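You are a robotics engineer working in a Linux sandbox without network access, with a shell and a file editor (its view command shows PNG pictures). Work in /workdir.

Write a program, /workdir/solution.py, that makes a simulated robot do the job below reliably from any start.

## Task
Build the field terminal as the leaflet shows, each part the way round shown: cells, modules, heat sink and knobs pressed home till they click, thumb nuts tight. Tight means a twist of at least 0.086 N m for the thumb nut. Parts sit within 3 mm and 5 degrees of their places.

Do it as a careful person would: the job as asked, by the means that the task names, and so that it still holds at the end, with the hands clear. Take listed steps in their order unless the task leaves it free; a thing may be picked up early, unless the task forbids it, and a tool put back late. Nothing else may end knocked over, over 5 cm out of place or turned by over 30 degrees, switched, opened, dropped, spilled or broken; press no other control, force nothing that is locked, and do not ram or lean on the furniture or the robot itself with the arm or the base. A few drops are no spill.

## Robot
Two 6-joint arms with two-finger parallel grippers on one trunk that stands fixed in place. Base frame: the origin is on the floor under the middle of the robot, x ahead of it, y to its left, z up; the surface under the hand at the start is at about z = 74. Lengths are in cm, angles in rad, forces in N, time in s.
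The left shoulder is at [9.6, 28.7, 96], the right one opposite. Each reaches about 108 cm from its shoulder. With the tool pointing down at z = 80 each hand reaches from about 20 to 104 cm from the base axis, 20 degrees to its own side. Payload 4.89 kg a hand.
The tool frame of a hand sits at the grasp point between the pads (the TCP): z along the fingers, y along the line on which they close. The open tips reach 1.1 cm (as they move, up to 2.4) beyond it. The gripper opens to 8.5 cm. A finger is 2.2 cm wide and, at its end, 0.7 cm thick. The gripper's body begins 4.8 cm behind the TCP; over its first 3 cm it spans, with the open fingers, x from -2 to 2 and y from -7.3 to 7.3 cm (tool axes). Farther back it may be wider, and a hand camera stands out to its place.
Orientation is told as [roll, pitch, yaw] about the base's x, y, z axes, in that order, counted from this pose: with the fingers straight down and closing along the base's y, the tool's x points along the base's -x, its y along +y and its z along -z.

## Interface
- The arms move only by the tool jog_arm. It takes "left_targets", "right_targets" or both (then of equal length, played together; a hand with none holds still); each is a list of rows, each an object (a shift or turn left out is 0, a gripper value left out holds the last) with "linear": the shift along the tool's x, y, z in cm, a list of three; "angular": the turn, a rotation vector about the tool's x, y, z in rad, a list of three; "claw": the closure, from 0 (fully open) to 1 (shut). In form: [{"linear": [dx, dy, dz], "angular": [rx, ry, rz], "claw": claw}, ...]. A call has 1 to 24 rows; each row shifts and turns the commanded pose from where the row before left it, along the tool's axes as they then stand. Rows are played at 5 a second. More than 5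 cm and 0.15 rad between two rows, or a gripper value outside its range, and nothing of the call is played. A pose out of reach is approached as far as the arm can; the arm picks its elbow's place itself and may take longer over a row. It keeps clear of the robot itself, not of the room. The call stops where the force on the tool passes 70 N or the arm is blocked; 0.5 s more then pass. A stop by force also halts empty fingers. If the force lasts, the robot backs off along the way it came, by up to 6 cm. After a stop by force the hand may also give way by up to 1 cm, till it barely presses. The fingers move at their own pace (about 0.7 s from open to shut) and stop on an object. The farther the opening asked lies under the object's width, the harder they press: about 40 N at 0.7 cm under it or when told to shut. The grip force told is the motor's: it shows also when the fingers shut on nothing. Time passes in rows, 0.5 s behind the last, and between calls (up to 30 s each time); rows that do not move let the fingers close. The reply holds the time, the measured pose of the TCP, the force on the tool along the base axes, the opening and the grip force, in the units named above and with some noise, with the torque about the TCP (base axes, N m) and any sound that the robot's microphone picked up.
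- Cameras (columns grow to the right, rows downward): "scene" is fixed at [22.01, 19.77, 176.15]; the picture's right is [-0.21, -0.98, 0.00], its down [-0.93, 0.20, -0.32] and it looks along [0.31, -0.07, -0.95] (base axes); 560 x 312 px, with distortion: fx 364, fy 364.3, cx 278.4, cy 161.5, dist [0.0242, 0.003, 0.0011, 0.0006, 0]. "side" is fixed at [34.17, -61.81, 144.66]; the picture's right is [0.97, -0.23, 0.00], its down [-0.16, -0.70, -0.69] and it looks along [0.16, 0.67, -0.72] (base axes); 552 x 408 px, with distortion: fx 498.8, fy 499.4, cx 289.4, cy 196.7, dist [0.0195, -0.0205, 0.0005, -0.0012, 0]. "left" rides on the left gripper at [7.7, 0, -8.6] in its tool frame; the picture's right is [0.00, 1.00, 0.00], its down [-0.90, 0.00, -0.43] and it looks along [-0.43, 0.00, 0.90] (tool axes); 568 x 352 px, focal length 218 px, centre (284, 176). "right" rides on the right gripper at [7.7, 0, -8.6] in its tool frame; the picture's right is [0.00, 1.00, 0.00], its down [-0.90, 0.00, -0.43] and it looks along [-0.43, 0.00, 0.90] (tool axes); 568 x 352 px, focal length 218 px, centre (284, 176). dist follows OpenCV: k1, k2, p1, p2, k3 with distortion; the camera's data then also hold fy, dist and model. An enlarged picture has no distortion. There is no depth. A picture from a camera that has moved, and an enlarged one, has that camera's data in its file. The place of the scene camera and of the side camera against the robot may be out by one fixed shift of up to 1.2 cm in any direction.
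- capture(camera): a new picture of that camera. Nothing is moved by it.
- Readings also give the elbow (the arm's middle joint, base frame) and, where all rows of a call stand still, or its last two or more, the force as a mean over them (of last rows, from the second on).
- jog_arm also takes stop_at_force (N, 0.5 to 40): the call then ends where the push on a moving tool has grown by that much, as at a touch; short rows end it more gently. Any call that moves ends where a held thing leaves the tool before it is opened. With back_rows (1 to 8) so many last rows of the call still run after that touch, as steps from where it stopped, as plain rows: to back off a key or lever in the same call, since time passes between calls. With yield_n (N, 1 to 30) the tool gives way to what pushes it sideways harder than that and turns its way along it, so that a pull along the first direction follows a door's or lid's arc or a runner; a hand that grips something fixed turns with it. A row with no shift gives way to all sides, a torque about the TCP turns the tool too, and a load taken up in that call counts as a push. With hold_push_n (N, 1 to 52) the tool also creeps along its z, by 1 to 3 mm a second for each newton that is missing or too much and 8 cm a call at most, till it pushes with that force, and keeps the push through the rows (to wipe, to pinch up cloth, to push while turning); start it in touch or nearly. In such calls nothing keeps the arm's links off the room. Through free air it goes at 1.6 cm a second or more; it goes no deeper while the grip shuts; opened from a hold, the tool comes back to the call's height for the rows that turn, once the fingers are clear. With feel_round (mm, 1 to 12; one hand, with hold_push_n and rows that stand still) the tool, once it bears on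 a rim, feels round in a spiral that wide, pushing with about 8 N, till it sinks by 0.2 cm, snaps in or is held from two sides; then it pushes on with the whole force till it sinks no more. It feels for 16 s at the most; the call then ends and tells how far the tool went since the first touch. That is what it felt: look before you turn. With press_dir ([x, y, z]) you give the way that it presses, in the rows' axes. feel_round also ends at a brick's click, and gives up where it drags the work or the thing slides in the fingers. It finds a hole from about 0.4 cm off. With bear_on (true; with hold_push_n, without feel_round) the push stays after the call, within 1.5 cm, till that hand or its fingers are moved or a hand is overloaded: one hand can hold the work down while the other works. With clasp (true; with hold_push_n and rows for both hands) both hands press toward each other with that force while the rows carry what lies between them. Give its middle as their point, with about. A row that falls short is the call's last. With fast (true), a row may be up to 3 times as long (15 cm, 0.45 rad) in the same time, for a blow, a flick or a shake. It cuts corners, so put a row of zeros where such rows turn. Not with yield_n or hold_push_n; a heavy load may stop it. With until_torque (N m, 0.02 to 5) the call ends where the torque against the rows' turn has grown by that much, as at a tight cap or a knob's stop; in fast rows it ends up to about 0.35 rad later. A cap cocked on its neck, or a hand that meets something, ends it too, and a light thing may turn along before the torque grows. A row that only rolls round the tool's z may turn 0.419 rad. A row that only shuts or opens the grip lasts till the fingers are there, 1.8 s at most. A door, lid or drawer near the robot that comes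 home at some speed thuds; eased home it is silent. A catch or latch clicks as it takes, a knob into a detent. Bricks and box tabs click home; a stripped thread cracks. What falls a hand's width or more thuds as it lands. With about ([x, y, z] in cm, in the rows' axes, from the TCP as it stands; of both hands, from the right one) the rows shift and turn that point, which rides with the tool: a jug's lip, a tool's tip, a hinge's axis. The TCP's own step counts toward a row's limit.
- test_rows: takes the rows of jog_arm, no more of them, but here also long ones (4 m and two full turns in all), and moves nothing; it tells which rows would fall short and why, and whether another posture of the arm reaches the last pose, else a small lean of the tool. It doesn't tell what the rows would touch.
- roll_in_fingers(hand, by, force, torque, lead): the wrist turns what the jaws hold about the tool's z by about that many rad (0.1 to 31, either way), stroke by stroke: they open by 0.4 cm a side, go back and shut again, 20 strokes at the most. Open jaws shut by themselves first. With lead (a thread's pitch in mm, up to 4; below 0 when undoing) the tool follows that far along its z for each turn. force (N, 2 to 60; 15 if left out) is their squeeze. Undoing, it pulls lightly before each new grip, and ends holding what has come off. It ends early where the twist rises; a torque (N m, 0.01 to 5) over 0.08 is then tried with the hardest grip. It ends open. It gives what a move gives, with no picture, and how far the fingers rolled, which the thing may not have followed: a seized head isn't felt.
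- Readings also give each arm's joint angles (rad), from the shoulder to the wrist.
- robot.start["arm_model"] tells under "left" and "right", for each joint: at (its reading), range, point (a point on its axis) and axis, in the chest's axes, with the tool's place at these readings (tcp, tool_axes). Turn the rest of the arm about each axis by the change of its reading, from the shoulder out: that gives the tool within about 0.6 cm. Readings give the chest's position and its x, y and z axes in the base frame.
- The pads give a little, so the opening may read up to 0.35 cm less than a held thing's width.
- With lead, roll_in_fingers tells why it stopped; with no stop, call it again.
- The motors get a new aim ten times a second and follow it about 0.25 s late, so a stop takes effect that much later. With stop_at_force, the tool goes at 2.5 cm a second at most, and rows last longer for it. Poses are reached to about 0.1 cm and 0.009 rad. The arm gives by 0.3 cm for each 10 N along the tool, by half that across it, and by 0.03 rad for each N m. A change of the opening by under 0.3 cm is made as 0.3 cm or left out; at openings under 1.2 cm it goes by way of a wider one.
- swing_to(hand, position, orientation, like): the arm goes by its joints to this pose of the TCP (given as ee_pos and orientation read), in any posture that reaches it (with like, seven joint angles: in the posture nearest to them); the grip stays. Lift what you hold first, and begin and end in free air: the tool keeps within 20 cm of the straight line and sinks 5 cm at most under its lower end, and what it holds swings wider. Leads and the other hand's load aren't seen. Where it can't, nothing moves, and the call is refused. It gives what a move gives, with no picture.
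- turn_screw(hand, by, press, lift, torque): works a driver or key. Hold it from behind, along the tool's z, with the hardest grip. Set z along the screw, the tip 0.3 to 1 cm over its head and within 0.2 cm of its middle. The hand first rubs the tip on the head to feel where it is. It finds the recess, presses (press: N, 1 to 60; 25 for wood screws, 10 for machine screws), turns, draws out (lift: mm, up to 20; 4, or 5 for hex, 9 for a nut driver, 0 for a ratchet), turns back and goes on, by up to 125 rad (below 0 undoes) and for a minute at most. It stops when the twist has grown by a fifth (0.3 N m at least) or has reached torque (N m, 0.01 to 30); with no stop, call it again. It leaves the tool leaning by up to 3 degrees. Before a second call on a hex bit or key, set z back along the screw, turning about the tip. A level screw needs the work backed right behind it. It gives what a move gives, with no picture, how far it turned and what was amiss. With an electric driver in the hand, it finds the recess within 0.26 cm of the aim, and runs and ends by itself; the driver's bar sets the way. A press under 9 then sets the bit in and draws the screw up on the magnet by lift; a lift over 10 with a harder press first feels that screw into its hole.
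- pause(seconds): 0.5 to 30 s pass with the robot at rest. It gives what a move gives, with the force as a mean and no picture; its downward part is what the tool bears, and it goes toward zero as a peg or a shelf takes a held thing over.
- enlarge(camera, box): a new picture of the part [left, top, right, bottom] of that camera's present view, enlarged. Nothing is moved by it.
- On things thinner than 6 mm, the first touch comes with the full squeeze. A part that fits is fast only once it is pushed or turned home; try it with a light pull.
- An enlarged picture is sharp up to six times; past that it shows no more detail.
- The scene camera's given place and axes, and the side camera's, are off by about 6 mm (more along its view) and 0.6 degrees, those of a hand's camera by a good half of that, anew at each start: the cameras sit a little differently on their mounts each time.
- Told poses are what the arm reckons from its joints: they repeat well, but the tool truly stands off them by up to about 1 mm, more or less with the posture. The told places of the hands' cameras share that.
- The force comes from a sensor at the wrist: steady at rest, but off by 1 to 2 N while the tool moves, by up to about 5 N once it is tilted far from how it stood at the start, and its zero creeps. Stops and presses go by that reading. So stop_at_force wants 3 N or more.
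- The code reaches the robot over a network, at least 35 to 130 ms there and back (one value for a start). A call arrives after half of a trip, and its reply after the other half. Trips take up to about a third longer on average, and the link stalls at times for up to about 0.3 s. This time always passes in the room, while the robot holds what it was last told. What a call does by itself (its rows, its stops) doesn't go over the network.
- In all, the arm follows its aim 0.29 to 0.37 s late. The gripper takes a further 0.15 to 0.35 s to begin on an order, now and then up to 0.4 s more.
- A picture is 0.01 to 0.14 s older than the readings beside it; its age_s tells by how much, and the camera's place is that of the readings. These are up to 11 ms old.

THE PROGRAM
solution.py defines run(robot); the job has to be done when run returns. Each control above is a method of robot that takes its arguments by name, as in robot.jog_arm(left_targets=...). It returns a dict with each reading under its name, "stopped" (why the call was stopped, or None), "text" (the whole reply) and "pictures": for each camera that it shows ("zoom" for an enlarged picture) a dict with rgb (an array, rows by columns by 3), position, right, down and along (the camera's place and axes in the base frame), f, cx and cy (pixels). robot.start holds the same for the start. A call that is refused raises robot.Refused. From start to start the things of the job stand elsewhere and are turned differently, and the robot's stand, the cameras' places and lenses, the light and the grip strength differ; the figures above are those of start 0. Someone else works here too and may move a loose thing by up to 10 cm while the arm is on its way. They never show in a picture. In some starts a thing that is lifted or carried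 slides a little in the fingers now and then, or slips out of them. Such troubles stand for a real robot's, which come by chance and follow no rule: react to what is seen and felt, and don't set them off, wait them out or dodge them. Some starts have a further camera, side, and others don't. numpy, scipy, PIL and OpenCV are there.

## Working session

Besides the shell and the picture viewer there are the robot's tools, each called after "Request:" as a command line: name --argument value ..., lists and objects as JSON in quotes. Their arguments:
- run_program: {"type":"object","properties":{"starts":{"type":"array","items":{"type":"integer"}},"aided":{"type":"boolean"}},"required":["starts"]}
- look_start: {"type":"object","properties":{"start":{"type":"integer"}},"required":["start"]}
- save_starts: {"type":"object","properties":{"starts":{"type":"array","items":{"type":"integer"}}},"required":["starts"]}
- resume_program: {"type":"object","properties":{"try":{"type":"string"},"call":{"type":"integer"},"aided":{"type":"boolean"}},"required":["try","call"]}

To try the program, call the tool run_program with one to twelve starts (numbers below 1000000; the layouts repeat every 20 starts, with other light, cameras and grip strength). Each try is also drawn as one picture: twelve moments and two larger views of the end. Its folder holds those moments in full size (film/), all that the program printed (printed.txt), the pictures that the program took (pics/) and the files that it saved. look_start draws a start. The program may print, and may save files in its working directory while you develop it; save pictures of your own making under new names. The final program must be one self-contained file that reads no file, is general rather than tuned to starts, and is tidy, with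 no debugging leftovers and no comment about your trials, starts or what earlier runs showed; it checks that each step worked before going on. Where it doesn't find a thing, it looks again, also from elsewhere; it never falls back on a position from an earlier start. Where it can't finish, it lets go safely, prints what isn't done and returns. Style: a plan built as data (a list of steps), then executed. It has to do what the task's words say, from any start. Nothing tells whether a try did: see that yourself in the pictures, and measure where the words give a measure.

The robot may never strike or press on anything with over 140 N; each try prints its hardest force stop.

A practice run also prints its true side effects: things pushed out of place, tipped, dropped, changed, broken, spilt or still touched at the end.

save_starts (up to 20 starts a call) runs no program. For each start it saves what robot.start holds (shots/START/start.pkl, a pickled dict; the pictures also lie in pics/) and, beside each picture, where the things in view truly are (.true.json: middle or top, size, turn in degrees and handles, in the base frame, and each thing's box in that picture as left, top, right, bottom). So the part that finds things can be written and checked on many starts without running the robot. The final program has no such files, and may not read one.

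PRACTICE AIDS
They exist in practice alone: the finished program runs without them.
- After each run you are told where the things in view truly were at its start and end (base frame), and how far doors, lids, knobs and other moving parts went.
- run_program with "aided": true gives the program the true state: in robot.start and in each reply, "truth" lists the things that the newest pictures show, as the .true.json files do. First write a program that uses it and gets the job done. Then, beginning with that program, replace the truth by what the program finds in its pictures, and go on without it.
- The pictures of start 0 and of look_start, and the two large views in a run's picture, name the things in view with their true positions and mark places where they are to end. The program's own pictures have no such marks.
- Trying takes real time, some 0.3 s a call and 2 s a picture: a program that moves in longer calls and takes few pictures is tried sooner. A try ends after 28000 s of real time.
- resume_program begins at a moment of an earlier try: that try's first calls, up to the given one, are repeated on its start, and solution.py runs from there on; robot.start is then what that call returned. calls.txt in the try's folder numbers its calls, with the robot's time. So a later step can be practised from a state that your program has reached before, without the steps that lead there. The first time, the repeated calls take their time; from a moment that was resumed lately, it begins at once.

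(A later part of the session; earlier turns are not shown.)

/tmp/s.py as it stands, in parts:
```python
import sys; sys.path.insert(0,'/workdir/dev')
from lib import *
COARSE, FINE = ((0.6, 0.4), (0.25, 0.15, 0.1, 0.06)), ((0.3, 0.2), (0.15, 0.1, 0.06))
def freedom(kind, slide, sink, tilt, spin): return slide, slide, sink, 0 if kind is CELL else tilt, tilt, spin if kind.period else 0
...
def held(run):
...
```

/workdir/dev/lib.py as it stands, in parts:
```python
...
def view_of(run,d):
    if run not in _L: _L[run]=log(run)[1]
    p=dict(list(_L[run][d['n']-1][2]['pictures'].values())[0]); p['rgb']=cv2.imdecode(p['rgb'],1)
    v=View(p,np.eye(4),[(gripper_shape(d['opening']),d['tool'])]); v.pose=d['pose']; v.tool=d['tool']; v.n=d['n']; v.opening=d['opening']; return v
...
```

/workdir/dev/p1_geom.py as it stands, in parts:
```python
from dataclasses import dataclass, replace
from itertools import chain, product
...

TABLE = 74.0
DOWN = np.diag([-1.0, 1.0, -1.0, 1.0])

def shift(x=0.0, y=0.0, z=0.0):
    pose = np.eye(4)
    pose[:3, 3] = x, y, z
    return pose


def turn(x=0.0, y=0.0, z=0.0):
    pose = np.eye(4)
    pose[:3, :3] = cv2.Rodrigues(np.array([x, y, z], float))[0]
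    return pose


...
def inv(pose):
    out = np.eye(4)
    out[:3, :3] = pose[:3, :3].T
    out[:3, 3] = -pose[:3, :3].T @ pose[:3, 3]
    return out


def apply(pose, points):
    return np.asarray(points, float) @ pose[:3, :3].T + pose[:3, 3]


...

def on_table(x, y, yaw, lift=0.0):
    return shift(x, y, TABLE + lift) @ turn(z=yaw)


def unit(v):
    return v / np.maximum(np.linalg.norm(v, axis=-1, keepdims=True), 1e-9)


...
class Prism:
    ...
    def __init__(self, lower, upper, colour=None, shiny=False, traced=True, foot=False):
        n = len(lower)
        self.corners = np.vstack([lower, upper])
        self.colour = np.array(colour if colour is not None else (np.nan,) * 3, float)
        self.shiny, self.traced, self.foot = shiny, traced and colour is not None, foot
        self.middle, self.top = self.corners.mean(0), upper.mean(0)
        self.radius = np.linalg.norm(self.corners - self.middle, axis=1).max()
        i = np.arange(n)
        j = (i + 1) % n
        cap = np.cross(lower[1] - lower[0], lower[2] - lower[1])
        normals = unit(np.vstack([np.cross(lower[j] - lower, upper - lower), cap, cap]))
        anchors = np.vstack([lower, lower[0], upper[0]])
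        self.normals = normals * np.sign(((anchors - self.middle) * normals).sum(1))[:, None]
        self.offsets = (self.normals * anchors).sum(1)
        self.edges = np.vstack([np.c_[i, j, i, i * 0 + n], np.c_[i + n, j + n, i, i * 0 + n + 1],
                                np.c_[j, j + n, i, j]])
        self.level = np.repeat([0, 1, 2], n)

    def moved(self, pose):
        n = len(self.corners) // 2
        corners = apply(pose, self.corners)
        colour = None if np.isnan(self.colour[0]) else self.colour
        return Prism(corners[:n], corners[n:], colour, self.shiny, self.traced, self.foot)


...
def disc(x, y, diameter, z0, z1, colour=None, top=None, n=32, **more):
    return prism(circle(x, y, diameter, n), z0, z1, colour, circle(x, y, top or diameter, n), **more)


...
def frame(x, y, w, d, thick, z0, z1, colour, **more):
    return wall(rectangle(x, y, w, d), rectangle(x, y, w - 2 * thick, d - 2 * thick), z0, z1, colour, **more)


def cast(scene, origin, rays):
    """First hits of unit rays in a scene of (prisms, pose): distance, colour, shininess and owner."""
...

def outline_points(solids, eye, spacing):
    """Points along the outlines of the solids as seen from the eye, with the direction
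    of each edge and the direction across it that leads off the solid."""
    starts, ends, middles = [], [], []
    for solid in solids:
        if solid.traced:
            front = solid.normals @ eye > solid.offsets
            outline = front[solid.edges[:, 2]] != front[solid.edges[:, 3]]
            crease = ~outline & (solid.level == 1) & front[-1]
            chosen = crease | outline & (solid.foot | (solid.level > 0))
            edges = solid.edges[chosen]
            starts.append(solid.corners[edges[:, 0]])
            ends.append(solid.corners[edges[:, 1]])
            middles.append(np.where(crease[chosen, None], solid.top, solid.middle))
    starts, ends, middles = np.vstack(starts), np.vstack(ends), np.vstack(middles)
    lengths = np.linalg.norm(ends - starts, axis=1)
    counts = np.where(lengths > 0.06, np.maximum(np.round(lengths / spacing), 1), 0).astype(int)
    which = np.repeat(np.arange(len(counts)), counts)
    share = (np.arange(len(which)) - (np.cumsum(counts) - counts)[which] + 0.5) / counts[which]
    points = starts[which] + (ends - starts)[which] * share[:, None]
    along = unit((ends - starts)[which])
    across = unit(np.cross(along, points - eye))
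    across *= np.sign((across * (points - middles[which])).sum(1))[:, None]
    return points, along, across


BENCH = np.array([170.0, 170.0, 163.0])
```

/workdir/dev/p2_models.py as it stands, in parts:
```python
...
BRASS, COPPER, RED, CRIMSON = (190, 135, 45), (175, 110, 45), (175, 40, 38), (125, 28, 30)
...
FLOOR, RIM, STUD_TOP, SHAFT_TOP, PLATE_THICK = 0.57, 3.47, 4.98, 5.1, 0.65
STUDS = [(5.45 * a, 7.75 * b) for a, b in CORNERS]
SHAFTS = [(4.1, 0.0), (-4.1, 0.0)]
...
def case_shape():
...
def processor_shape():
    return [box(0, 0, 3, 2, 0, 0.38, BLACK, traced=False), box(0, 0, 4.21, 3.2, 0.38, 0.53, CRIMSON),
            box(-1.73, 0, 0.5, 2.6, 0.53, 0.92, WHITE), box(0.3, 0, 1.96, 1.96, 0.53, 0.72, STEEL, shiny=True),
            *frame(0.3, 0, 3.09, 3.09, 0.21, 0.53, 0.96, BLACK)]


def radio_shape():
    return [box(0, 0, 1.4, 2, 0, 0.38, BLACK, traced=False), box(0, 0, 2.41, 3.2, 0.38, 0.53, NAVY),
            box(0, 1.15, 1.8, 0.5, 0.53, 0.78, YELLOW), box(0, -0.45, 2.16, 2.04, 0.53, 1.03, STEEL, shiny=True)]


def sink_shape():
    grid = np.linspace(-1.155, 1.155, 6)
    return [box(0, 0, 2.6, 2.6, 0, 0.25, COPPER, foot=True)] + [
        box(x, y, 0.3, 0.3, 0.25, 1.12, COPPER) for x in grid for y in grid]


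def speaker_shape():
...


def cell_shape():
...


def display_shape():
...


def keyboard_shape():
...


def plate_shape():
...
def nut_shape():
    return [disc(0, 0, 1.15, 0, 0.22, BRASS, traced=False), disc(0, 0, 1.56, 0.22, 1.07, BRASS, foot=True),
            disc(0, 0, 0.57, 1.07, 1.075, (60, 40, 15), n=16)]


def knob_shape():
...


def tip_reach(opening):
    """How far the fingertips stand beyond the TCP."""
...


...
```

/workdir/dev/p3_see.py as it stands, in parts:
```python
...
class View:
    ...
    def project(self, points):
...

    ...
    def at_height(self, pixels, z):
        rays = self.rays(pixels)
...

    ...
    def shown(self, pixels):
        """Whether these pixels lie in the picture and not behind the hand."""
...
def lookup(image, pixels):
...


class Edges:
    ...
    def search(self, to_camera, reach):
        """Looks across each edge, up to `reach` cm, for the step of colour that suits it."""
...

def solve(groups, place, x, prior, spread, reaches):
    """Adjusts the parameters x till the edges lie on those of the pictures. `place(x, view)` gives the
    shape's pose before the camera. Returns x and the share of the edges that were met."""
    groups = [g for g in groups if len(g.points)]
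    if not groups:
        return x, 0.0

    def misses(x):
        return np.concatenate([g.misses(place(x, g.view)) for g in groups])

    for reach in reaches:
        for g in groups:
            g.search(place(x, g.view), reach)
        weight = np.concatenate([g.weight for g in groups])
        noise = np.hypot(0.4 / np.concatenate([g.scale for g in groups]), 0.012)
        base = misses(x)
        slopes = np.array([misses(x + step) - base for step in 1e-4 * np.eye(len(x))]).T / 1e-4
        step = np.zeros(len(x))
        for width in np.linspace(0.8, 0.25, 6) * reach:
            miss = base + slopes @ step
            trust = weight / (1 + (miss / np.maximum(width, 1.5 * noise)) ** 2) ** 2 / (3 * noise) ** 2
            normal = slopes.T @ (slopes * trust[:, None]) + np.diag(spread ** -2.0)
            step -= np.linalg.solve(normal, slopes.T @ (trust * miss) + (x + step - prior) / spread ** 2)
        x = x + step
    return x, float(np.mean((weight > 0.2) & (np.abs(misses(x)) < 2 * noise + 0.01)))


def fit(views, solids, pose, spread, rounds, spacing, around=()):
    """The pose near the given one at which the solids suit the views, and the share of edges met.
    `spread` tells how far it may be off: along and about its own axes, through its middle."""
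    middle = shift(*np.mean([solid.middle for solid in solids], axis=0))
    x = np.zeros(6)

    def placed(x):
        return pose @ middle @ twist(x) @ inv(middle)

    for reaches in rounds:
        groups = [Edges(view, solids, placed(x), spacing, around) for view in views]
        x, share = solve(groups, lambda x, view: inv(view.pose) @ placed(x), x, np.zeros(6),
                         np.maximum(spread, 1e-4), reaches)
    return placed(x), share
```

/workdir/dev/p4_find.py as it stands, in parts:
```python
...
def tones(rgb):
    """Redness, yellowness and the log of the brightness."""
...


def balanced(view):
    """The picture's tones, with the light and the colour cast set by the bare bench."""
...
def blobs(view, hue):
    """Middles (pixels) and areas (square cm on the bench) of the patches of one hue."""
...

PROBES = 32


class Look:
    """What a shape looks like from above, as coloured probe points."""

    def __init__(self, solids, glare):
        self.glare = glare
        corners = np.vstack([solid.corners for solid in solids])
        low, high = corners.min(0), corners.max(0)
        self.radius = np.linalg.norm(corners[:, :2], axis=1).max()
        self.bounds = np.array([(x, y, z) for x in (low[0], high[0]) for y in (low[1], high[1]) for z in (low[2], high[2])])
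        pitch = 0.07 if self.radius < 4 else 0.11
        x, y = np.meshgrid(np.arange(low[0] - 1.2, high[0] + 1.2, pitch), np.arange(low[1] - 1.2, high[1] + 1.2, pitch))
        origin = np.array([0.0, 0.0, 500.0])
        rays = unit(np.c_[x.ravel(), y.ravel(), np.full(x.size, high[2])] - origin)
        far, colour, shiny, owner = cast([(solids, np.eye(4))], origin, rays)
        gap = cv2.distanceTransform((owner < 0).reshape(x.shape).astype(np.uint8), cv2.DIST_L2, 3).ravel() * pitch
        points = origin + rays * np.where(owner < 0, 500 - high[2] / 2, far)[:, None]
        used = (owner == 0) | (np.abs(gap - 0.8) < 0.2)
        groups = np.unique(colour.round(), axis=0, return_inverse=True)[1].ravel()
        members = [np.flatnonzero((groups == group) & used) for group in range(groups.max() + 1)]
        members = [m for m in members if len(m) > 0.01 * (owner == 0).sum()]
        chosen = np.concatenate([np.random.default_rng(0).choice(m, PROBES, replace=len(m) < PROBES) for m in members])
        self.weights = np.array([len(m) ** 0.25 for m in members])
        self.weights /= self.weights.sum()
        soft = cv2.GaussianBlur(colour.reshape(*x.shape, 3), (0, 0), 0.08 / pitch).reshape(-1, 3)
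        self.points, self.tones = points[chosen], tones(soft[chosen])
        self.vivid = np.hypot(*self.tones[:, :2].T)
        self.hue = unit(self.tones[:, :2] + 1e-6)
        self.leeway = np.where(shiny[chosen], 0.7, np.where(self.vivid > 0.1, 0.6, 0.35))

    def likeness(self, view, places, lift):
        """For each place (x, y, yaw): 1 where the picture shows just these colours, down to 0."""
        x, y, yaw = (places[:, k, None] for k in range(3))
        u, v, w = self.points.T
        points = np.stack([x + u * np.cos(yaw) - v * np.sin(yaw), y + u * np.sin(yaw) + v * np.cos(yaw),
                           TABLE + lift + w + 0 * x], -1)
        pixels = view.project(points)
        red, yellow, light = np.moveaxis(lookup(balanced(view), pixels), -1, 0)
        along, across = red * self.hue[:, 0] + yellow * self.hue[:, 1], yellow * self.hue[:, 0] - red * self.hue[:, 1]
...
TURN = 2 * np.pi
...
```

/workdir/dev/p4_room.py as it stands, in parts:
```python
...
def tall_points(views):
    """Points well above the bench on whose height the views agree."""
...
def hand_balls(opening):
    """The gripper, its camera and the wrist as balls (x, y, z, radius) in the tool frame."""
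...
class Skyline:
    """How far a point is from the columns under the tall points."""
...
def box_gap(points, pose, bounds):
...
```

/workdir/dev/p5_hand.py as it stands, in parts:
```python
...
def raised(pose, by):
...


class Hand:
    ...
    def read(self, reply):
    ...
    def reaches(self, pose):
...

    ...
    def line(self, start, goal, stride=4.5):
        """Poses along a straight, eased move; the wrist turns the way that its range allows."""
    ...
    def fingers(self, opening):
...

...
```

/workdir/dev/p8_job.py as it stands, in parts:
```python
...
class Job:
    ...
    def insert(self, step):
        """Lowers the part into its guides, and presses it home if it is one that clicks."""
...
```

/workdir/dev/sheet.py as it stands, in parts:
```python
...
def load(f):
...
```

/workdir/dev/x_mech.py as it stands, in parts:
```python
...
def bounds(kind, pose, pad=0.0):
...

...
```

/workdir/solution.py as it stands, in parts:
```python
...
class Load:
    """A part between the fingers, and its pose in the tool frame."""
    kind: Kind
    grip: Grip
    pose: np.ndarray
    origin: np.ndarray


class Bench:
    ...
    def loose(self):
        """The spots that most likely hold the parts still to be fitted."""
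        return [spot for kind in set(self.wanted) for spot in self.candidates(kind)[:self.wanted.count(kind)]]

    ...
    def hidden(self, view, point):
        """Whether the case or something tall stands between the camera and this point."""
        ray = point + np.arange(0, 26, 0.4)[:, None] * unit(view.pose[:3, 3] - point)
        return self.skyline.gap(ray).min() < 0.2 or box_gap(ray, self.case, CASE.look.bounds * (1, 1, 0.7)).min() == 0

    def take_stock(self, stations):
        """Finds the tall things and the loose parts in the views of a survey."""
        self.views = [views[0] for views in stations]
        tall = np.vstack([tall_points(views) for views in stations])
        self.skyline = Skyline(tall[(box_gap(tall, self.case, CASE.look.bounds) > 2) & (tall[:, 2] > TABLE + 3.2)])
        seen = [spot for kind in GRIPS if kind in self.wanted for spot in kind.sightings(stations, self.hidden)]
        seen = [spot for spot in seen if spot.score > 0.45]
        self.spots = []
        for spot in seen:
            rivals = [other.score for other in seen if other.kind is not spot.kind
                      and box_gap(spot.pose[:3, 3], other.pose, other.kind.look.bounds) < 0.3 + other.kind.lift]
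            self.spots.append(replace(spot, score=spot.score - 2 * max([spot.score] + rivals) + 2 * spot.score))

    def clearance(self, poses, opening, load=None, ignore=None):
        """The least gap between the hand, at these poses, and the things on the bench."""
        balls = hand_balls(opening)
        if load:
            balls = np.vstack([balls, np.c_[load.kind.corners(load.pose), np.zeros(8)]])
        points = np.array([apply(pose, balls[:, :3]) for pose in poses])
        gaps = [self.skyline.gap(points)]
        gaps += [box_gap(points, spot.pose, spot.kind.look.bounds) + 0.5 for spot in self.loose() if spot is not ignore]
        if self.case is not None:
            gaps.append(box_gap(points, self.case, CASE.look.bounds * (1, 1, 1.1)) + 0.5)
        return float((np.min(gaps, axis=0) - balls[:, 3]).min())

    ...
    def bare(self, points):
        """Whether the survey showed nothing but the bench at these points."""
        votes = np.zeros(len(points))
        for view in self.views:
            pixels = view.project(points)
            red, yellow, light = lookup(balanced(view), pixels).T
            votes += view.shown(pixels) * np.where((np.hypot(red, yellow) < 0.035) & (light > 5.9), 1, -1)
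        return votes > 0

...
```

```bash
cd /workdir && python3 - <<'E'
p='dev/p3_see.py'; s=open(p).read()
a=s.index('def solve('); b=s.index('def fit(')
s=s[:a]+'''def solve(groups, place, x, prior, spread, reaches):
    """Adjusts the parameters x till the edges lie on those of the pictures. `place(x, view)` gives the
    shape's pose before the camera. Returns x and the share of the edges that were met. Blur and gloss
    make a thing look a little fatter or thinner, which is allowed for by one more parameter."""
    groups = [g for g in groups if len(g.points)]
    if not groups:
        return x, 0.0
    x, prior, spread = np.r_[x, 0], np.r_[prior, 0], np.r_[spread, 0.015]

    def misses(x):
        return np.concatenate([g.misses(place(x[:-1], g.view)) for g in groups]) + x[-1]

    for reach in reaches:
        for g in groups:
            g.search(place(x[:-1], g.view), reach)
        weight = np.concatenate([g.weight for g in groups])
        noise = np.hypot(0.4 / np.concatenate([g.scale for g in groups]), 0.012)
        base = misses(x)
        slopes = np.array([misses(x + step) - base for step in 1e-4 * np.eye(len(x))]).T / 1e-4
        step = np.zeros(len(x))
        for width in np.linspace(0.8, 0.25, 6) * reach:
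            miss = base + slopes @ step
            trust = weight / (1 + (miss / np.maximum(width, 1.5 * noise)) ** 2) ** 2 / (3 * noise) ** 2
            normal = slopes.T @ (slopes * trust[:, None]) + np.diag(spread ** -2.0)
            step -= np.linalg.solve(normal, slopes.T @ (trust * miss) + (x + step - prior) / spread ** 2)
        x = x + step
    return x[:-1], float(np.mean((weight > 0.2) / (1 + (misses(x) / (2 * noise + 0.02)) ** 4)))


'''+s[b:]
open(p,'w').write(s)
p='dev/p2_models.py'; s=open(p).read(); s=s.replace('1.785','1.8'); open(p,'w').write(s)
E
cat > /tmp/s2.py <<'E'
import sys; sys.path.insert(0,'/workdir/dev'); sys.path.insert(0,'/tmp')
from s import *
def measure(v,kind,pose,around):
    steady=fit([v],kind.solids,pose,freedom(kind,.3,.01,.003,.05),FINE,.08,around)
    sunk=max((fit([v],kind.solids,shift(z=-d)@pose,freedom(kind,.04,.2,.003,.02),FINE,.08,around) for d in (0,.3,.6)),key=lambda r:r[1])
    free=fit([v],kind.solids,sunk[0],freedom(kind,.3,.3,.1,.05),FINE,.08,around)
    return steady,sunk,free
for run in sys.argv[1:]:
    for kind,g,a,b,around in held(run):
        gv=[view_of(run,d) for d in g['views']]; p0,s0=fit(gv,kind.solids,g['guess'],freedom(kind,1,.15,0,.2),FINE,.1)
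        va,vb=view_of(run,a['views'][0]),view_of(run,b['views'][0])
        pa,sa=fit([va],kind.solids,p0,freedom(kind,.3,.01,.003,.05),FINE,.08); ref=vb.tool@inv(va.tool)@pa
        tl=lambda p:(inv(vb.tool)@p-inv(vb.tool)@ref)[[0,2],3].round(2)
        o=f'{kind.name[:6]:6} {sa:.2f}'
        for d in (0,.2,.45):
            o+=f' |{d}: '+' '.join(f'{tl(p)[0]:.2f},{tl(p)[1]:.2f}/{s*100:.0f}' for p,s in measure(vb,kind,shift(z=d)@ref,around))
        print(o.replace('0.','.'))
E
time (OMP_NUM_THREADS=1 python3 /tmp/s2.py 015_start2 > /tmp/1.txt & OMP_NUM_THREADS=1 python3 /tmp/s2.py  015_start6 015_start15 > /tmp/2.txt; wait); cat /tmp/1.txt /tmp/2.txt | sed 's/ \+/ /g'
```

```text
radio 1.00 |0: .03,-.00/96 .01,.03/96 -.04,.06/97 |.2: .17,-.20/94 .01,.03/97 -.04,.07/97 |.45: -.03,-.45/52 .02,.02/96 -.04,.06/97
proces .84 |0: -.00,.00/87 -.01,.01/87 -.00,.01/79 |.2: .17,-.20/78 -.01,.01/87 .00,-.00/79 |.45: .34,-.45/64 -.01,.01/87 -.00,.01/79
cell .96 |0: .03,-.00/95 .03,-.01/96 .06,-.05/96 |.2: .14,-.19/96 .04,-.02/96 .06,-.06/96 |.45: .22,-.43/72 .04,-.03/96 .06,-.06/96
cell .97 |0: .05,.00/96 .02,.06/94 .07,-.02/96 |.2: .15,-.19/85 .03,.04/95 .07,-.01/95 |.45: .25,-.44/69 .03,.03/95 .06,-.01/95
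speake .98 |0: .02,.00/98 .00,.02/98 .02,-.02/95 |.2: .17,-.20/89 -.00,.03/99 .01,-.02/95 |.45: .39,-.45/89 -.00,.03/99 .01,-.02/95
heat s .91 |0: -.01,-.00/98 .01,-.03/98 .00,-.03/98 |.2: .13,-.19/97 .02,-.04/98 .00,-.03/98 |.45: -.13,-.44/67 .01,-.03/98 .00,-.03/98
displa 1.00 |0: .03,.00/100 -.01,.07/100 .02,.03/100 |.2: .09,-.20/99 -.01,.08/100 .02,.03/100 |.45: .13,-.45/86 -.01,.07/100 .02,.03/100
keyboa .97 |0: -.02,.00/96 -.02,.00/96 -.03,.01/96 |.2: .10,-.16/88 -.02,.00/96 -.03,.01/96 |.45: .25,-.43/53 -.02,.00/96 -.03,.01/96
face p .76 |0: .03,.01/78 .03,.02/79 .03,.01/79 |.2: .14,-.16/62 .03,.01/79 .03,.01/79 |.45: .11,-.45/30 .03,.02/78 .03,.01/79
knob .96 |0: .03,.00/96 -.01,.05/97 -.06,.15/98 |.2: .15,-.20/95 -.01,.06/96 -.07,.16/98 |.45: .33,-.45/84 .00,.04/97 -.06,.15/98
knob .99 |0: .03,.00/97 -.01,.08/98 -.06,.16/97 |.2: .15,-.20/97 -.02,.09/98 -.06,.16/97 |.45: .29,-.45/80 -.01,.07/98 -.06,.14/97
thumb .90 |0: -.08,.00/98 -.02,-.07/97 -.15,.06/99 |.2: .08,-.20/95 -.03,-.06/97 -.15,.06/99 |.45: .27,-.45/86 -.02,-.08/97 -.15,.05/99
thumb .98 |0: -.03,.00/85 -.02,-.02/85 -.05,-.04/86 |.2: .10,-.20/84 -.01,-.03/85 -.05,-.04/86 |.45: .26,-.45/78 -.01,-.03/85 -.05,-.04/86
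thumb .92 |0: .06,.00/98 -.03,.12/99 -.10,.18/99 |.2: .21,-.20/94 .01,.07/98 -.08,.15/99 |.45: .40,-.45/82 .01,.07/99 -.08,.16/99
thumb .95 |0: -.05,.00/88 -.03,-.03/88 -.12,.07/88 |.2: .10,-.20/86 -.02,-.04/87 -.11,.06/89 |.45: .30,-.45/74 .01,-.08/88 -.10,.05/89
radio .95 |0: -.09,-.00/95 -.00,-.13/96 -.00,-.14/95 |.2: .05,-.20/96 -.00,-.13/97 -.00,-.14/95 |.45: .28,-.45/74 .01,-.15/96 -.00,-.14/96
proces .96 |0: -.08,-.00/95 -.02,-.09/94 -.04,-.08/94 |.2: .04,-.20/93 -.01,-.12/94 -.04,-.08/94 |.45: .19,-.45/80 -.01,-.11/94 -.03,-.08/94
cell .93 |0: -.03,-.00/85 .04,-.16/95 .02,-.14/94 |.2: .06,-.19/94 .04,-.15/95 .02,-.14/95 |.45: .17,-.43/86 .05,-.18/95 .03,-.15/95
cell .97 |0: -.04,-.00/98 -.02,-.05/98 -.03,-.03/98 |.2: .05,-.19/93 -.01,-.05/98 -.03,-.03/98 |.45: .17,-.44/83 -.01,-.06/98 -.02,-.04/98
speake .98 |0: -.01,-.00/99 -.01,-.00/99 .03,-.05/100 |.2: .14,-.20/99 .00,-.01/99 .04,-.05/100 |.45: .34,-.45/90 -.00,-.01/99 .04,-.05/100
heat s .90 |0: .04,-.00/96 .04,-.00/96 .03,-.00/97 |.2: .19,-.19/93 .05,-.01/96 .03,-.00/97 |.45: -.07,-.44/62 .05,-.01/96 .03,-.00/97
radio .91 |0: -.04,-.00/98 .00,-.06/98 -.01,-.05/98 |.2: .10,-.20/97 .01,-.07/98 -.01,-.05/98 |.45: .28,-.45/81 .01,-.06/98 -.01,-.05/98
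proces .98 |0: .00,-.00/84 .02,-.03/84 .03,-.04/83 |.2: .16,-.20/80 .02,-.02/84 .03,-.04/83 |.45: .34,-.45/68 .04,-.05/84 .03,-.04/83
cell .97 |0: -.01,-.00/95 .02,-.04/96 .05,-.08/96 |.2: .11,-.19/96 .02,-.03/96 .05,-.08/96 |.45: .20,-.43/72 .03,-.06/96 .05,-.08/96
cell .97 |0: .14,.00/93 .02,.22/94 .05,.17/95 |.2: .19,-.20/69 .01,.22/94 .05,.17/95 |.45: .30,-.44/67 .03,.20/95 .05,.16/94
speake .95 |0: -.00,.00/98 -.02,.02/98 -.03,.00/97 |.2: .18,-.20/87 -.02,.02/99 -.03,.00/97 |.45: .37,-.45/88 -.01,.01/98 -.02,-.00/96
heat s .90 |0: -.18,.00/66 -.00,.39/98 .03,.36/99 |.2: -.04,-.20/58 .00,.39/98 .03,.36/99 |.45: .14,-.45/47 .00,.39/98 .03,.36/99
real	0m6.627s
user	0m11.200s
sys	0m0.148s
```

```bash
cd /workdir && cp -r dev /tmp/dev_015 && python3 - <<'E'
p='dev/p1_geom.py'; s=open(p).read()
s=s.replace('''        self.middle, self.top = self.corners.mean(0), upper.mean(0)
''','''        self.middle, self.caps = self.corners.mean(0), np.array([lower.mean(0), upper.mean(0)])
''')
s=s.replace('''            crease = ~outline & (solid.level == 1) & front[-1]
            chosen = crease | outline & (solid.foot | (solid.level > 0))
''','''            crease = ~outline & np.r_[front[-2:], False][solid.level]
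            chosen = (crease | outline) & (solid.foot | (solid.level > 0))
''')
s=s.replace("np.where(crease[chosen, None], solid.top, solid.middle)","np.where(crease[chosen, None], solid.caps[solid.level[chosen] % 2], solid.middle)")
s=s.replace('''def on_table(''','''def tilt(pose):
    return np.arccos(np.clip(pose[2, 2], -1, 1))


def distance(a, b):
    return np.linalg.norm((a - b)[:3, 3])


def on_table(''')
s=s.replace('''def outline_points(''','''def solid_gap(points, solids):
    """About how far the points lie from the nearest of the solids."""
    normals, offsets = np.vstack([s.normals for s in solids]), np.concatenate([s.offsets for s in solids])
    firsts = np.cumsum([0] + [len(s.offsets) for s in solids[:-1]])
    return np.maximum.reduceat(points @ normals.T - offsets, firsts, axis=-1).min(-1)


def outline_points(''')
s=s.replace("\n\nBENCH = np.array([170.0, 170.0, 163.0])\n","")
s=s.replace("TABLE = 74.0\n","TABLE, TURN = 74.0, 2 * np.pi\nBENCH = np.array([170.0, 170.0, 163.0])\n")
open(p,'w').write(s)

p='dev/p2_models.py'; s=open(p).read()
s=s.replace('''    return [disc(0, 0, 1.15, 0, 0.22, BRASS, traced=False), disc(0, 0, 1.56, 0.22, 1.07, BRASS, foot=True),
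            disc(0, 0, 0.57, 1.07, 1.075, (60, 40, 15), n=16)]''','''    return [disc(0, 0, 1.15, 0, 0.22, BRASS, foot=True), disc(0, 0, 1.56, 0.22, 1.07, BRASS, foot=True),
            disc(0, 0, 0.57, -0.005, 1.075, (60, 40, 15), n=16, foot=True)]''')
open(p,'w').write(s)

p='dev/p4_find.py'; s=open(p).read()
a=s.index('PROBES = 32')
s=s[:a]+'''PROBES = 32


class Look:
    """What a shape looks like from above, as coloured probe points on it and in a ring round it.
    It looks the same after a turn by `period`, which is 0 for a round one."""

    def __init__(self, solids, period, glare):
        corners = np.vstack([solid.corners for solid in solids])
        low, high = corners.min(0), corners.max(0)
        self.glare, self.radius = glare, np.linalg.norm(corners[:, :2], axis=1).max()
        self.bounds = np.array(list(product(*zip(low, high))))
        self.step = min(0.6, 0.15 * self.radius + 0.05)
        self.swing = min(0.26, 0.8 / self.radius) if period else 0.0
        self.yaws = np.arange(0, period, self.swing) if period else np.zeros(1)
        pitch = 0.07 if self.radius < 4 else 0.11
        x, y = np.meshgrid(np.arange(low[0] - 1.2, high[0] + 1.2, pitch), np.arange(low[1] - 1.2, high[1] + 1.2, pitch))
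        origin = np.array([0.0, 0.0, 500.0])
        rays = unit(np.c_[x.ravel(), y.ravel(), np.full(x.size, high[2])] - origin)
        far, colour, shiny, owner = cast([(solids, np.eye(4))], origin, rays)
        gap = cv2.distanceTransform((owner < 0).reshape(x.shape).astype(np.uint8), cv2.DIST_L2, 3).ravel() * pitch
        points = origin + rays * np.where(owner < 0, 500 - high[2] / 2, far)[:, None]
        used = (owner == 0) | (np.abs(gap - 0.8) < 0.2)
        groups = np.unique(colour.round(), axis=0, return_inverse=True)[1].ravel()
        members = [np.flatnonzero((groups == group) & used) for group in range(groups.max() + 1)]
        members = [m for m in members if len(m) > 0.01 * (owner == 0).sum()]
        chosen = np.concatenate([np.random.default_rng(0).choice(m, PROBES, replace=len(m) < PROBES) for m in members])
        self.weights = np.array([len(m) ** 0.25 for m in members])
        self.weights /= self.weights.sum()
        soft = cv2.GaussianBlur(colour.reshape(*x.shape, 3), (0, 0), 0.08 / pitch).reshape(-1, 3)
        self.points, self.tones, self.ring = points[chosen], tones(soft[chosen]), owner[chosen] < 0
        self.inward = np.flatnonzero(~self.ring)[cKDTree(self.points[~self.ring]).query(self.points[self.ring])[1]]
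        self.vivid = np.hypot(*self.tones[:, :2].T)
        self.hue = unit(self.tones[:, :2] + 1e-6)
        self.leeway = np.where(shiny[chosen], 0.7, np.where(self.vivid > 0.1, 0.6, 0.35))

    def likeness(self, view, places, anywhere=False):
        """For each place (x, y, yaw, height): 1 where the picture shows just these colours, down to 0.
        The ring has to show the bare bench or, for a thing that may lie anywhere, any other colour."""
        x, y, yaw, lift = (places[:, k, None] for k in range(4))
        u, v, w = self.points.T
        pixels = view.project(np.stack([x + u * np.cos(yaw) - v * np.sin(yaw), y + u * np.sin(yaw) + v * np.cos(yaw),
                                        TABLE + lift + w], -1))
        seen = lookup(balanced(view), pixels)
        red, yellow, light = np.moveaxis(seen, -1, 0)
        along, across = red * self.hue[:, 0] + yellow * self.hue[:, 1], yellow * self.hue[:, 0] - red * self.hue[:, 1]
        pale = along - np.clip(along, (0.55 - 0.5 * self.glare) * self.vivid, 1.4 * self.vivid)
        miss = (pale / (0.025 + 0.1 * self.vivid)) ** 2 + (across / (0.03 + 0.25 * self.vivid)) ** 2
        lighter = light - self.tones[:, 2]
        alike = np.exp(-0.5 * (miss + (lighter / (self.leeway + self.glare * (lighter > 0))) ** 2))
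        if anywhere:
            contrast = (seen[:, self.ring] - seen[:, self.inward]) / (0.04, 0.04, 0.25)
            alike[:, self.ring] = 1 - np.exp(-0.5 * (contrast ** 2).sum(-1))
        alike = np.where(view.shown(pixels), alike, 0.3).reshape(len(places), -1, PROBES).mean(2)
        return np.exp(np.log(0.95 * alike + 0.05) @ self.weights)

    def scores(self, views, places, anywhere=False):
        parts = np.array_split(places, len(places) // 1000 + 1)
        return np.concatenate([np.mean([self.likeness(view, part, anywhere) for view in views], axis=0) for part in parts])

    def search(self, views, places, anywhere=False):
        """The likeness of the best of these places, improved in ever finer steps, and that place."""
        around = np.array(list(product((0, -1, 1), (0, -1, 1), (0, -1, 1), (0, -1, 1) if anywhere else (0,))))
        results = []
        for best in places[np.argsort(-self.scores(views, places, anywhere))[:1 if anywhere else 3]]:
            for share in (0.7, 0.7, 0.4, 0.4, 0.2, 0.2):
                tried = best + share * around * (self.step, self.step, self.swing, 0.5)
                scores = self.scores(views, tried, anywhere)
                best = tried[scores.argmax()]
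            results.append((scores.max(), best))
        return max(results, key=lambda result: result[0])


def spread_places(middle, reach, step, yaws, lift=0.0, anchor=(0.0, 0.0)):
    """Places (x, y, yaw, height) that put the anchor of a shape on a grid round the middle."""
    grid = np.arange(-round(reach / step), round(reach / step) + 1) * step
    x, y, yaw = (a.ravel() for a in np.meshgrid(middle[0] + grid, middle[1] + grid, yaws))
    return np.c_[x - anchor[0] * np.cos(yaw) + anchor[1] * np.sin(yaw),
                 y - anchor[0] * np.sin(yaw) - anchor[1] * np.cos(yaw), yaw, np.full(len(x), lift)]


def peaks(scores, places, apart, count):
    """Indices of the best places that lie some way apart."""
    scores, found = np.array(scores, float), []
    while len(found) < count and scores.max(initial=0) > 0:
        found.append(scores.argmax())
        scores[np.linalg.norm(places[:, :2] - places[found[-1], :2], axis=1) < apart] = 0
    return found


@dataclass(eq=False)
class Spot:
    """A place where a thing seems to lie. At a `sure` one it lies upright, as things do before they are handled."""
    kind: 'Kind'
    pose: np.ndarray
    score: float
    sure: bool = False


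class Kind:
    """A sort of thing. Its `marks` are patches of colour to find it by: hue, least and greatest area, the patch's
    place on it and how far off that may seem. After a fall it may have tipped over by `tumbles` quarter turns."""

    def __init__(self, name, solids, period, marks, tumbles=(), lift=0.0, glare=0.0):
        self.name, self.solids, self.period, self.marks, self.lift = name, solids, period, marks, lift
        self.look = Look(solids, period, glare)
        self.middle = self.look.bounds.mean(0)
        self.looks = {0: self.look}
        for tumble in tumbles:
            lying = [solid.moved(inv(self.ground(tumble))) for solid in solids]
            self.looks[tumble] = Look(lying, TURN if tumble % 2 else period, glare)

    def ground(self, tumble):
        """The frame, in the thing's own, of what it rests on when it has tipped over so far."""
        depth = self.look.bounds[:, 0].max() if tumble % 2 else self.middle[2]
        return shift(z=self.middle[2]) @ turn(y=tumble * TURN / 4) @ shift(z=-depth)

    def corners(self, pose, pad=0.0):
        return apply(pose, self.look.bounds + pad * np.sign(self.look.bounds - self.middle))

    def sightings(self, stations, hidden=lambda view, point: False):
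        """Where sets of neighbouring views seem to show this kind upright on the bench, the likeliest first."""
        look, scores, places = self.look, [], []
        for views, (hue, least, most, anchor, reach) in product(stations, self.marks):
            for pixel, area in blobs(views[0], hue):
                seed = views[0].at_height([pixel], TABLE + self.lift + anchor[2])[0]
                if least <= area <= most and not hidden(views[0], seed):
                    places.append(look.search(views[:1], spread_places(seed, reach, look.step, look.yaws, self.lift, anchor))[1])
                    scores.append(look.scores(views, places[-1][None])[0])
        return [Spot(self, on_table(*places[i]), scores[i]) for i in peaks(scores, np.array(places), max(1.4, 0.6 * look.radius), 12)]

    def strays(self, views, site, reach):
        """Where views from several sides seem to show this kind lying anyhow, on anything, near the site."""
        eye, found = views[0].pose[:3, 3], []
        for tumble, look in self.looks.items():
            places = np.vstack([spread_places(site, reach, 1.4 * look.step, look.yaws, lift) for lift in (0.5, 3.5)])
            for i in peaks(look.scores(views[:1], places, True), places, max(1.0, 0.4 * look.radius), 10):
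                x, y, yaw, lift = look.search(views[:1], places[i:i + 1], True)[1]
                lifts = np.arange(0, 5.6, 0.3)
                nearer = (lifts - lift) / (eye[2] - TABLE - self.middle[2] - lift)
                ray = np.c_[x + nearer * (eye[0] - x), y + nearer * (eye[1] - y), yaw + 0 * lifts, lifts]
                score, place = look.search(views, ray, True)
                found.append(Spot(self, on_table(*place) @ inv(self.ground(tumble)), score))
        return sorted(found, key=lambda spot: -spot.score)


CASE = Kind('case', case_shape(), TURN, [('red', 0.15, 4, (3.5, -3.1, 1.7), 0.6), ('warm', 0.2, 1.2, (2.8, 6.7, 0.6), 0.6)])
CELL = Kind('cell', cell_shape(), TURN, [('blue', 4, 18, (-0.55, 0, 0.9), 0.6)])
PROCESSOR = Kind('processor module', processor_shape(), TURN,
                 [('red', 4, 20, (0, 0, 0.5), 0.9), ('any', 8, 26, (0, 0, 0.5), 0.5)], [2], glare=0.5)
RADIO = Kind('radio module', radio_shape(), TURN,
             [('warm', 0.3, 2.5, (0, 1.12, 0.8), 0.3), ('any', 3, 16, (0, 0, 0.5), 0.7)], [2], glare=0.3)
SINK = Kind('heat sink', sink_shape(), TURN / 4, [('warm', 2.5, 15, (0, 0, 0.7), 0.3)], [1, 2])
SPEAKER = Kind('speaker', speaker_shape(), 0, [('dark', 3, 12, (0, 0, 0.7), 0.5), ('any', 4, 14, (0, 0, 0.7), 0.5)], [1, 2])
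DISPLAY = Kind('display', display_shape(), TURN / 2, [('dark', 20, 75, (0, 0, 0.8), 1.8), ('any', 45, 90, (0, 0, 0.8), 0.6)])
KEYBOARD = Kind('keyboard', keyboard_shape(), TURN, [('warm', 2.5, 9, (0, -1.65, 1.0), 0.6)])
PLATE = Kind('face plate', plate_shape(), TURN, [('warm', 1.2, 6, (0, -8.13, 0.65), 0.6)], lift=1.2)
KNOB = Kind('knob', knob_shape(), 0, [('dark', 1.5, 7, (0, 0, 0.7), 0.4), ('any', 2, 8, (0, 0, 0.7), 0.4)], [1, 2])
NUT = Kind('thumb nut', nut_shape(), 0, [('warm', 1.0, 5, (0, 0, 0.6), 0.4), ('any', 1, 6, (0, 0, 0.6), 0.4)], [1, 2])
'''
open(p,'w').write(s)
E
cat > dev/p6_plan.py <<'E'
# ----------------------------------------------------------------------------
# The plan
# ----------------------------------------------------------------------------

@dataclass(frozen=True)
class Grip:
    """A way to hold a part: the tool's turn about the part's z, the part's width between the pads, the height of
    the fingertips over what it rests on, and the tool's lean about the closing line. With a grip that `fits`,
    the part can be put into the case; the others only serve to move it."""
    kind: Kind
    turn: float
    width: float
    tip: float
    fits: bool = True
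    offset: float = 0.0
    tumble: int = 0
    lean: float = 0.0

    def ground(self):
        return shift(y=self.offset) @ turn(z=self.turn) @ self.kind.ground(self.tumble)

    def pose(self, above=0.0):
        """The tool in the part's frame."""
        corner = shift(x=-0.7 * np.sign(self.lean), z=above + self.tip + 1.1 * abs(np.sin(self.lean)))
        return self.ground() @ corner @ turn(y=self.lean) @ shift(z=tip_reach(self.width)) @ DOWN

    def variants(self):
        """This grip with the tool leaning, and for the part tipped over."""
        for tumble in sorted({0} | {sign * t for t in self.kind.looks for sign in (1, -1)} - {-2}):
            for lean in (0, -0.25, 0.25, -0.5, 0.5) + ((-0.85, 0.85) if tumble else ()):
                yield replace(self, tumble=tumble, lean=lean, tip=0.2 if tumble else self.tip,
                              fits=self.fits and not tumble and not lean)


def grips(kind, first, count, *more, **named):
    return [Grip(kind, first + k * TURN / count, *more, **named) for k in range(count)]


GRIPS = [*grips(RADIO, TURN / 4, 2, 2.4, 0.17), *grips(RADIO, 0, 2, 3.2, 0.17, fits=False),
         *grips(PROCESSOR, 0, 2, 3.2, 0.17), *grips(PROCESSOR, TURN / 4, 2, 4.2, 0.17, fits=False),
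         *grips(CELL, 0, 2, 1.82, 0.62), *grips(CELL, TURN / 4, 2, 6.5, 0.4, fits=False),
         *grips(SPEAKER, 0, 24, 2.6, 0.66),
         *grips(SINK, 0, 4, 2.6, 0.4),
         *grips(DISPLAY, 0, 2, 5.4, 0.2),
         *grips(KEYBOARD, 0, 2, 5.4, 0.2),
         *grips(PLATE, 0, 2, 3.7, 0.3, offset=0.085),
         *grips(KNOB, 0, 24, 1.8, 0.3),
         *grips(NUT, 0, 24, 1.57, 0.33)]


@dataclass(frozen=True)
class Step:
    """One part to fit. Its underside ends at `seat` in the case's frame, and meets its guides `entry` above
    that; `inside` above the seat it is surely in them. It is then laid down, clicked home or screwed tight."""
    name: str
    kind: Kind
    seat: tuple
    entry: float
    inside: float
    finish: str
    turns: tuple = (0.0,)
    roll: float = 0.0
    pin: float = 0.0


ANY_TURN = tuple(np.arange(12) * TURN / 12)
PLAN = [Step('radio module', RADIO, (2.8, 4.8, FLOOR), 0.37, 0.3, 'click'),
        Step('processor module', PROCESSOR, (-2.3, 4.8, FLOOR), 0.37, 0.3, 'click'),
        Step('front cell', CELL, (0, -6.2, 0.66), 1.27, 0.85, 'click', roll=-0.3),
        Step('back cell', CELL, (0, -3.1, 0.66), 1.27, 0.85, 'click', roll=-0.2),
        Step('speaker', SPEAKER, (0, 0.3, FLOOR), 0.5, 0.25, 'lay', (TURN / 4, -TURN / 4)),
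        Step('heat sink', SINK, (-2.0, 4.8, FLOOR + 0.72), 0.3, 0.27, 'click', tuple(np.arange(4) * TURN / 4)),
        Step('display', DISPLAY, (0, 4.1, 2.65), 0.5, 0.22, 'lay', (0, TURN / 2)),
        Step('keyboard', KEYBOARD, (0, -4.1, 2.65), 0.5, 0.22, 'lay'),
        Step('face plate', PLATE, (0, 0, RIM + 0.05), 1.6, 0.18, 'lay')]
PLAN += [Step(f'knob {n}', KNOB, (x, y, 4.25), SHAFT_TOP - 4.25, 0.45, 'click', ANY_TURN, pin=0.6)
         for n, (x, y) in enumerate(SHAFTS, 1)]
PLAN += [Step(f'thumb nut {n}', NUT, (x, y, 4.2), STUD_TOP - 4.2, 0.6, 'screw', ANY_TURN, pin=0.5)
         for n, (x, y) in enumerate(STUDS, 1)]
E
cat > dev/p7_bench.py <<'E'
# ----------------------------------------------------------------------------
# What is known of the bench, and free ways across it
# ----------------------------------------------------------------------------

@dataclass(eq=False)
class Load:
    """A part between the fingers, and its pose in the tool frame."""
    kind: Kind
    grip: Grip
    pose: np.ndarray


class Bench:
    def __init__(self):
        self.case, self.built, self.done = None, list(CASE.solids), []
        self.spots, self.views = [], []
        self.skyline = Skyline(np.zeros((0, 3)))

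    def wanted(self):
        return Counter(step.kind for step in PLAN if step not in self.done)

    def add(self, step):
        self.done.append(step)
        self.built += [solid.moved(shift(*step.seat)) for solid in step.kind.solids]

    def scene(self):
        return [(self.built, self.case)]

    def candidates(self, kind):
        return sorted((spot for spot in self.spots if spot.kind is kind), key=lambda spot: -spot.score)

    def loose(self):
        """The spots that most likely hold the parts still to be fitted."""
        return [spot for kind, count in self.wanted().items() for spot in self.candidates(kind)[:count]]

    def enter(self, spot):
        self.spots = [s for s in self.spots if s.kind is not spot.kind or distance(s.pose, spot.pose) > 1.4] + [spot]

    def known(self, spot):
        """Whether this is a part that is fitted already, or another one that lies where it always did."""
        poses = [self.case @ shift(*step.seat) for step in self.done if step.kind is spot.kind]
        poses += [other.pose for other in self.loose() if other.sure and other.kind is spot.kind]
        middle = shift(*spot.kind.middle)
        return any(distance(pose @ middle, spot.pose @ middle) < 1.2 for pose in poses)

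    def hidden(self, view, point):
        """Whether the case or something tall stands between the camera and this point."""
        ray = point + np.arange(0, 26, 0.4)[:, None] * unit(view.pose[:3, 3] - point)
        return self.skyline.gap(ray).min() < 0.2 or box_gap(ray, self.case, CASE.look.bounds * (1, 1, 0.7)).min() == 0

    def take_stock(self, stations):
        """Finds the tall things and the loose parts in the views of a survey."""
        self.views = [views[0] for views in stations]
        tall = np.vstack([tall_points(views) for views in stations])
        self.skyline = Skyline(tall[(box_gap(tall, self.case, CASE.look.bounds) > 2) & (tall[:, 2] > TABLE + 3.2)])
        seen = [spot for kind in self.wanted() for spot in kind.sightings(stations, self.hidden) if spot.score > 0.45]
        for spot in seen:
            rivals = [other.score for other in seen if other.kind is not spot.kind
                      and box_gap(spot.pose[:3, 3], other.pose, other.kind.look.bounds) < 0.3 + other.kind.lift]
            score = spot.score - 2 * (max([spot.score] + rivals) - spot.score)
            if score > 0.45:
                self.spots.append(replace(spot, score=score, sure=score > 0.78))

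    def clearance(self, poses, opening, load=None, ignore=None, closely=False):
        """The least gap between the hand, at these poses, and the things on the bench.
        The case counts as a closed box unless it is looked at `closely`."""
        balls = hand_balls(opening)
        if load:
            balls = np.vstack([balls, np.c_[load.kind.corners(load.pose), np.zeros(8)]])
        points = np.array([apply(pose, balls[:, :3]) for pose in poses])
        gaps = [self.skyline.gap(points)]
        gaps += [box_gap(points, s.pose, s.kind.look.bounds) + 0.5 for s in self.loose() if s.sure and s is not ignore]
        if closely:
            gaps.append(solid_gap(apply(inv(self.case), points), self.built) + 0.3)
        elif self.case is not None:
            gaps.append(box_gap(points, self.case, CASE.look.bounds * (1, 1, 1.1)) + 0.5)
        return float((np.min(gaps, axis=0) - balls[:, 3]).min())

    def route(self, hand, goal):
        """The least gap on the way to the goal, and waypoints as low and as direct as the things in between allow."""
        start, routes = hand.aim, []
        ends = min(self.clearance([pose], hand.opening, hand.load) for pose in (start, goal))
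        for rise, out, back in sorted(product((0, 4, 9, 15, 22), (0, 6, 13), (0, 6, 13)), key=sum):
            height = min(start[2, 3], goal[2, 3]) + rise
            first, last = (raised(pose, max(height - pose[2, 3], 0)) for pose in (start, goal))
            points = [first, shift(x=-out) @ first, shift(x=-back) @ last, last, goal]
            points = [b for a, b in zip([start] + points, points) if not np.allclose(a, b)] or [goal]
            poses = [pose for a, b in zip([start] + points, points) for pose in hand.line(a, b, 2.0)]
            if all(hand.reaches(pose) for pose in points[:-1]):
                routes.append((self.clearance(poses, hand.opening, hand.load), points))
                if routes[-1][0] > min(2.0, ends - 0.1):
                    break
        return max(routes, key=lambda route: route[0], default=(0, [goal]))

    def bare(self, points):
        """Whether the survey showed nothing but the bench at these points."""
        votes = np.zeros(len(points))
        for view in self.views:
            pixels = view.project(points)
            red, yellow, light = lookup(balanced(view), pixels).T
            votes += view.shown(pixels) * np.where((np.hypot(red, yellow) < 0.035) & (light > 5.9), 1, -1)
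        return votes > 0

    def open_place(self, kind, hand):
        """A point of the bench, close to the hand, with room for this part and the fingers."""
        x, y = np.meshgrid(np.arange(36, 76, 1.5), hand.sign * np.arange(-10, 41, 1.5))
        points = np.c_[x.ravel(), y.ravel(), np.full(x.size, TABLE)]
        things = [(self.case, CASE)] + [(spot.pose, spot.kind) for spot in self.loose()]
        room = np.min([box_gap(points, pose, other.look.bounds) for pose, other in things], axis=0) - kind.look.radius
        room = np.minimum(room, self.skyline.gap(points) - 7)
        around = spread_places((0, 0), kind.look.radius + 1.5, 0.7, [0])[:, :3]
        order = np.argsort(np.linalg.norm(points[:, :2] - hand.pose[:2, 3], axis=1) - 15 * np.minimum(room, 4))
        return next((points[i] for i in order if self.bare(points[i] + around).all()), points[order[0]])
E
sed -i 's/^from dataclasses import dataclass, replace/from collections import Counter\nfrom dataclasses import dataclass, replace/' dev/p1_geom.py
```

```text
(no output)
```

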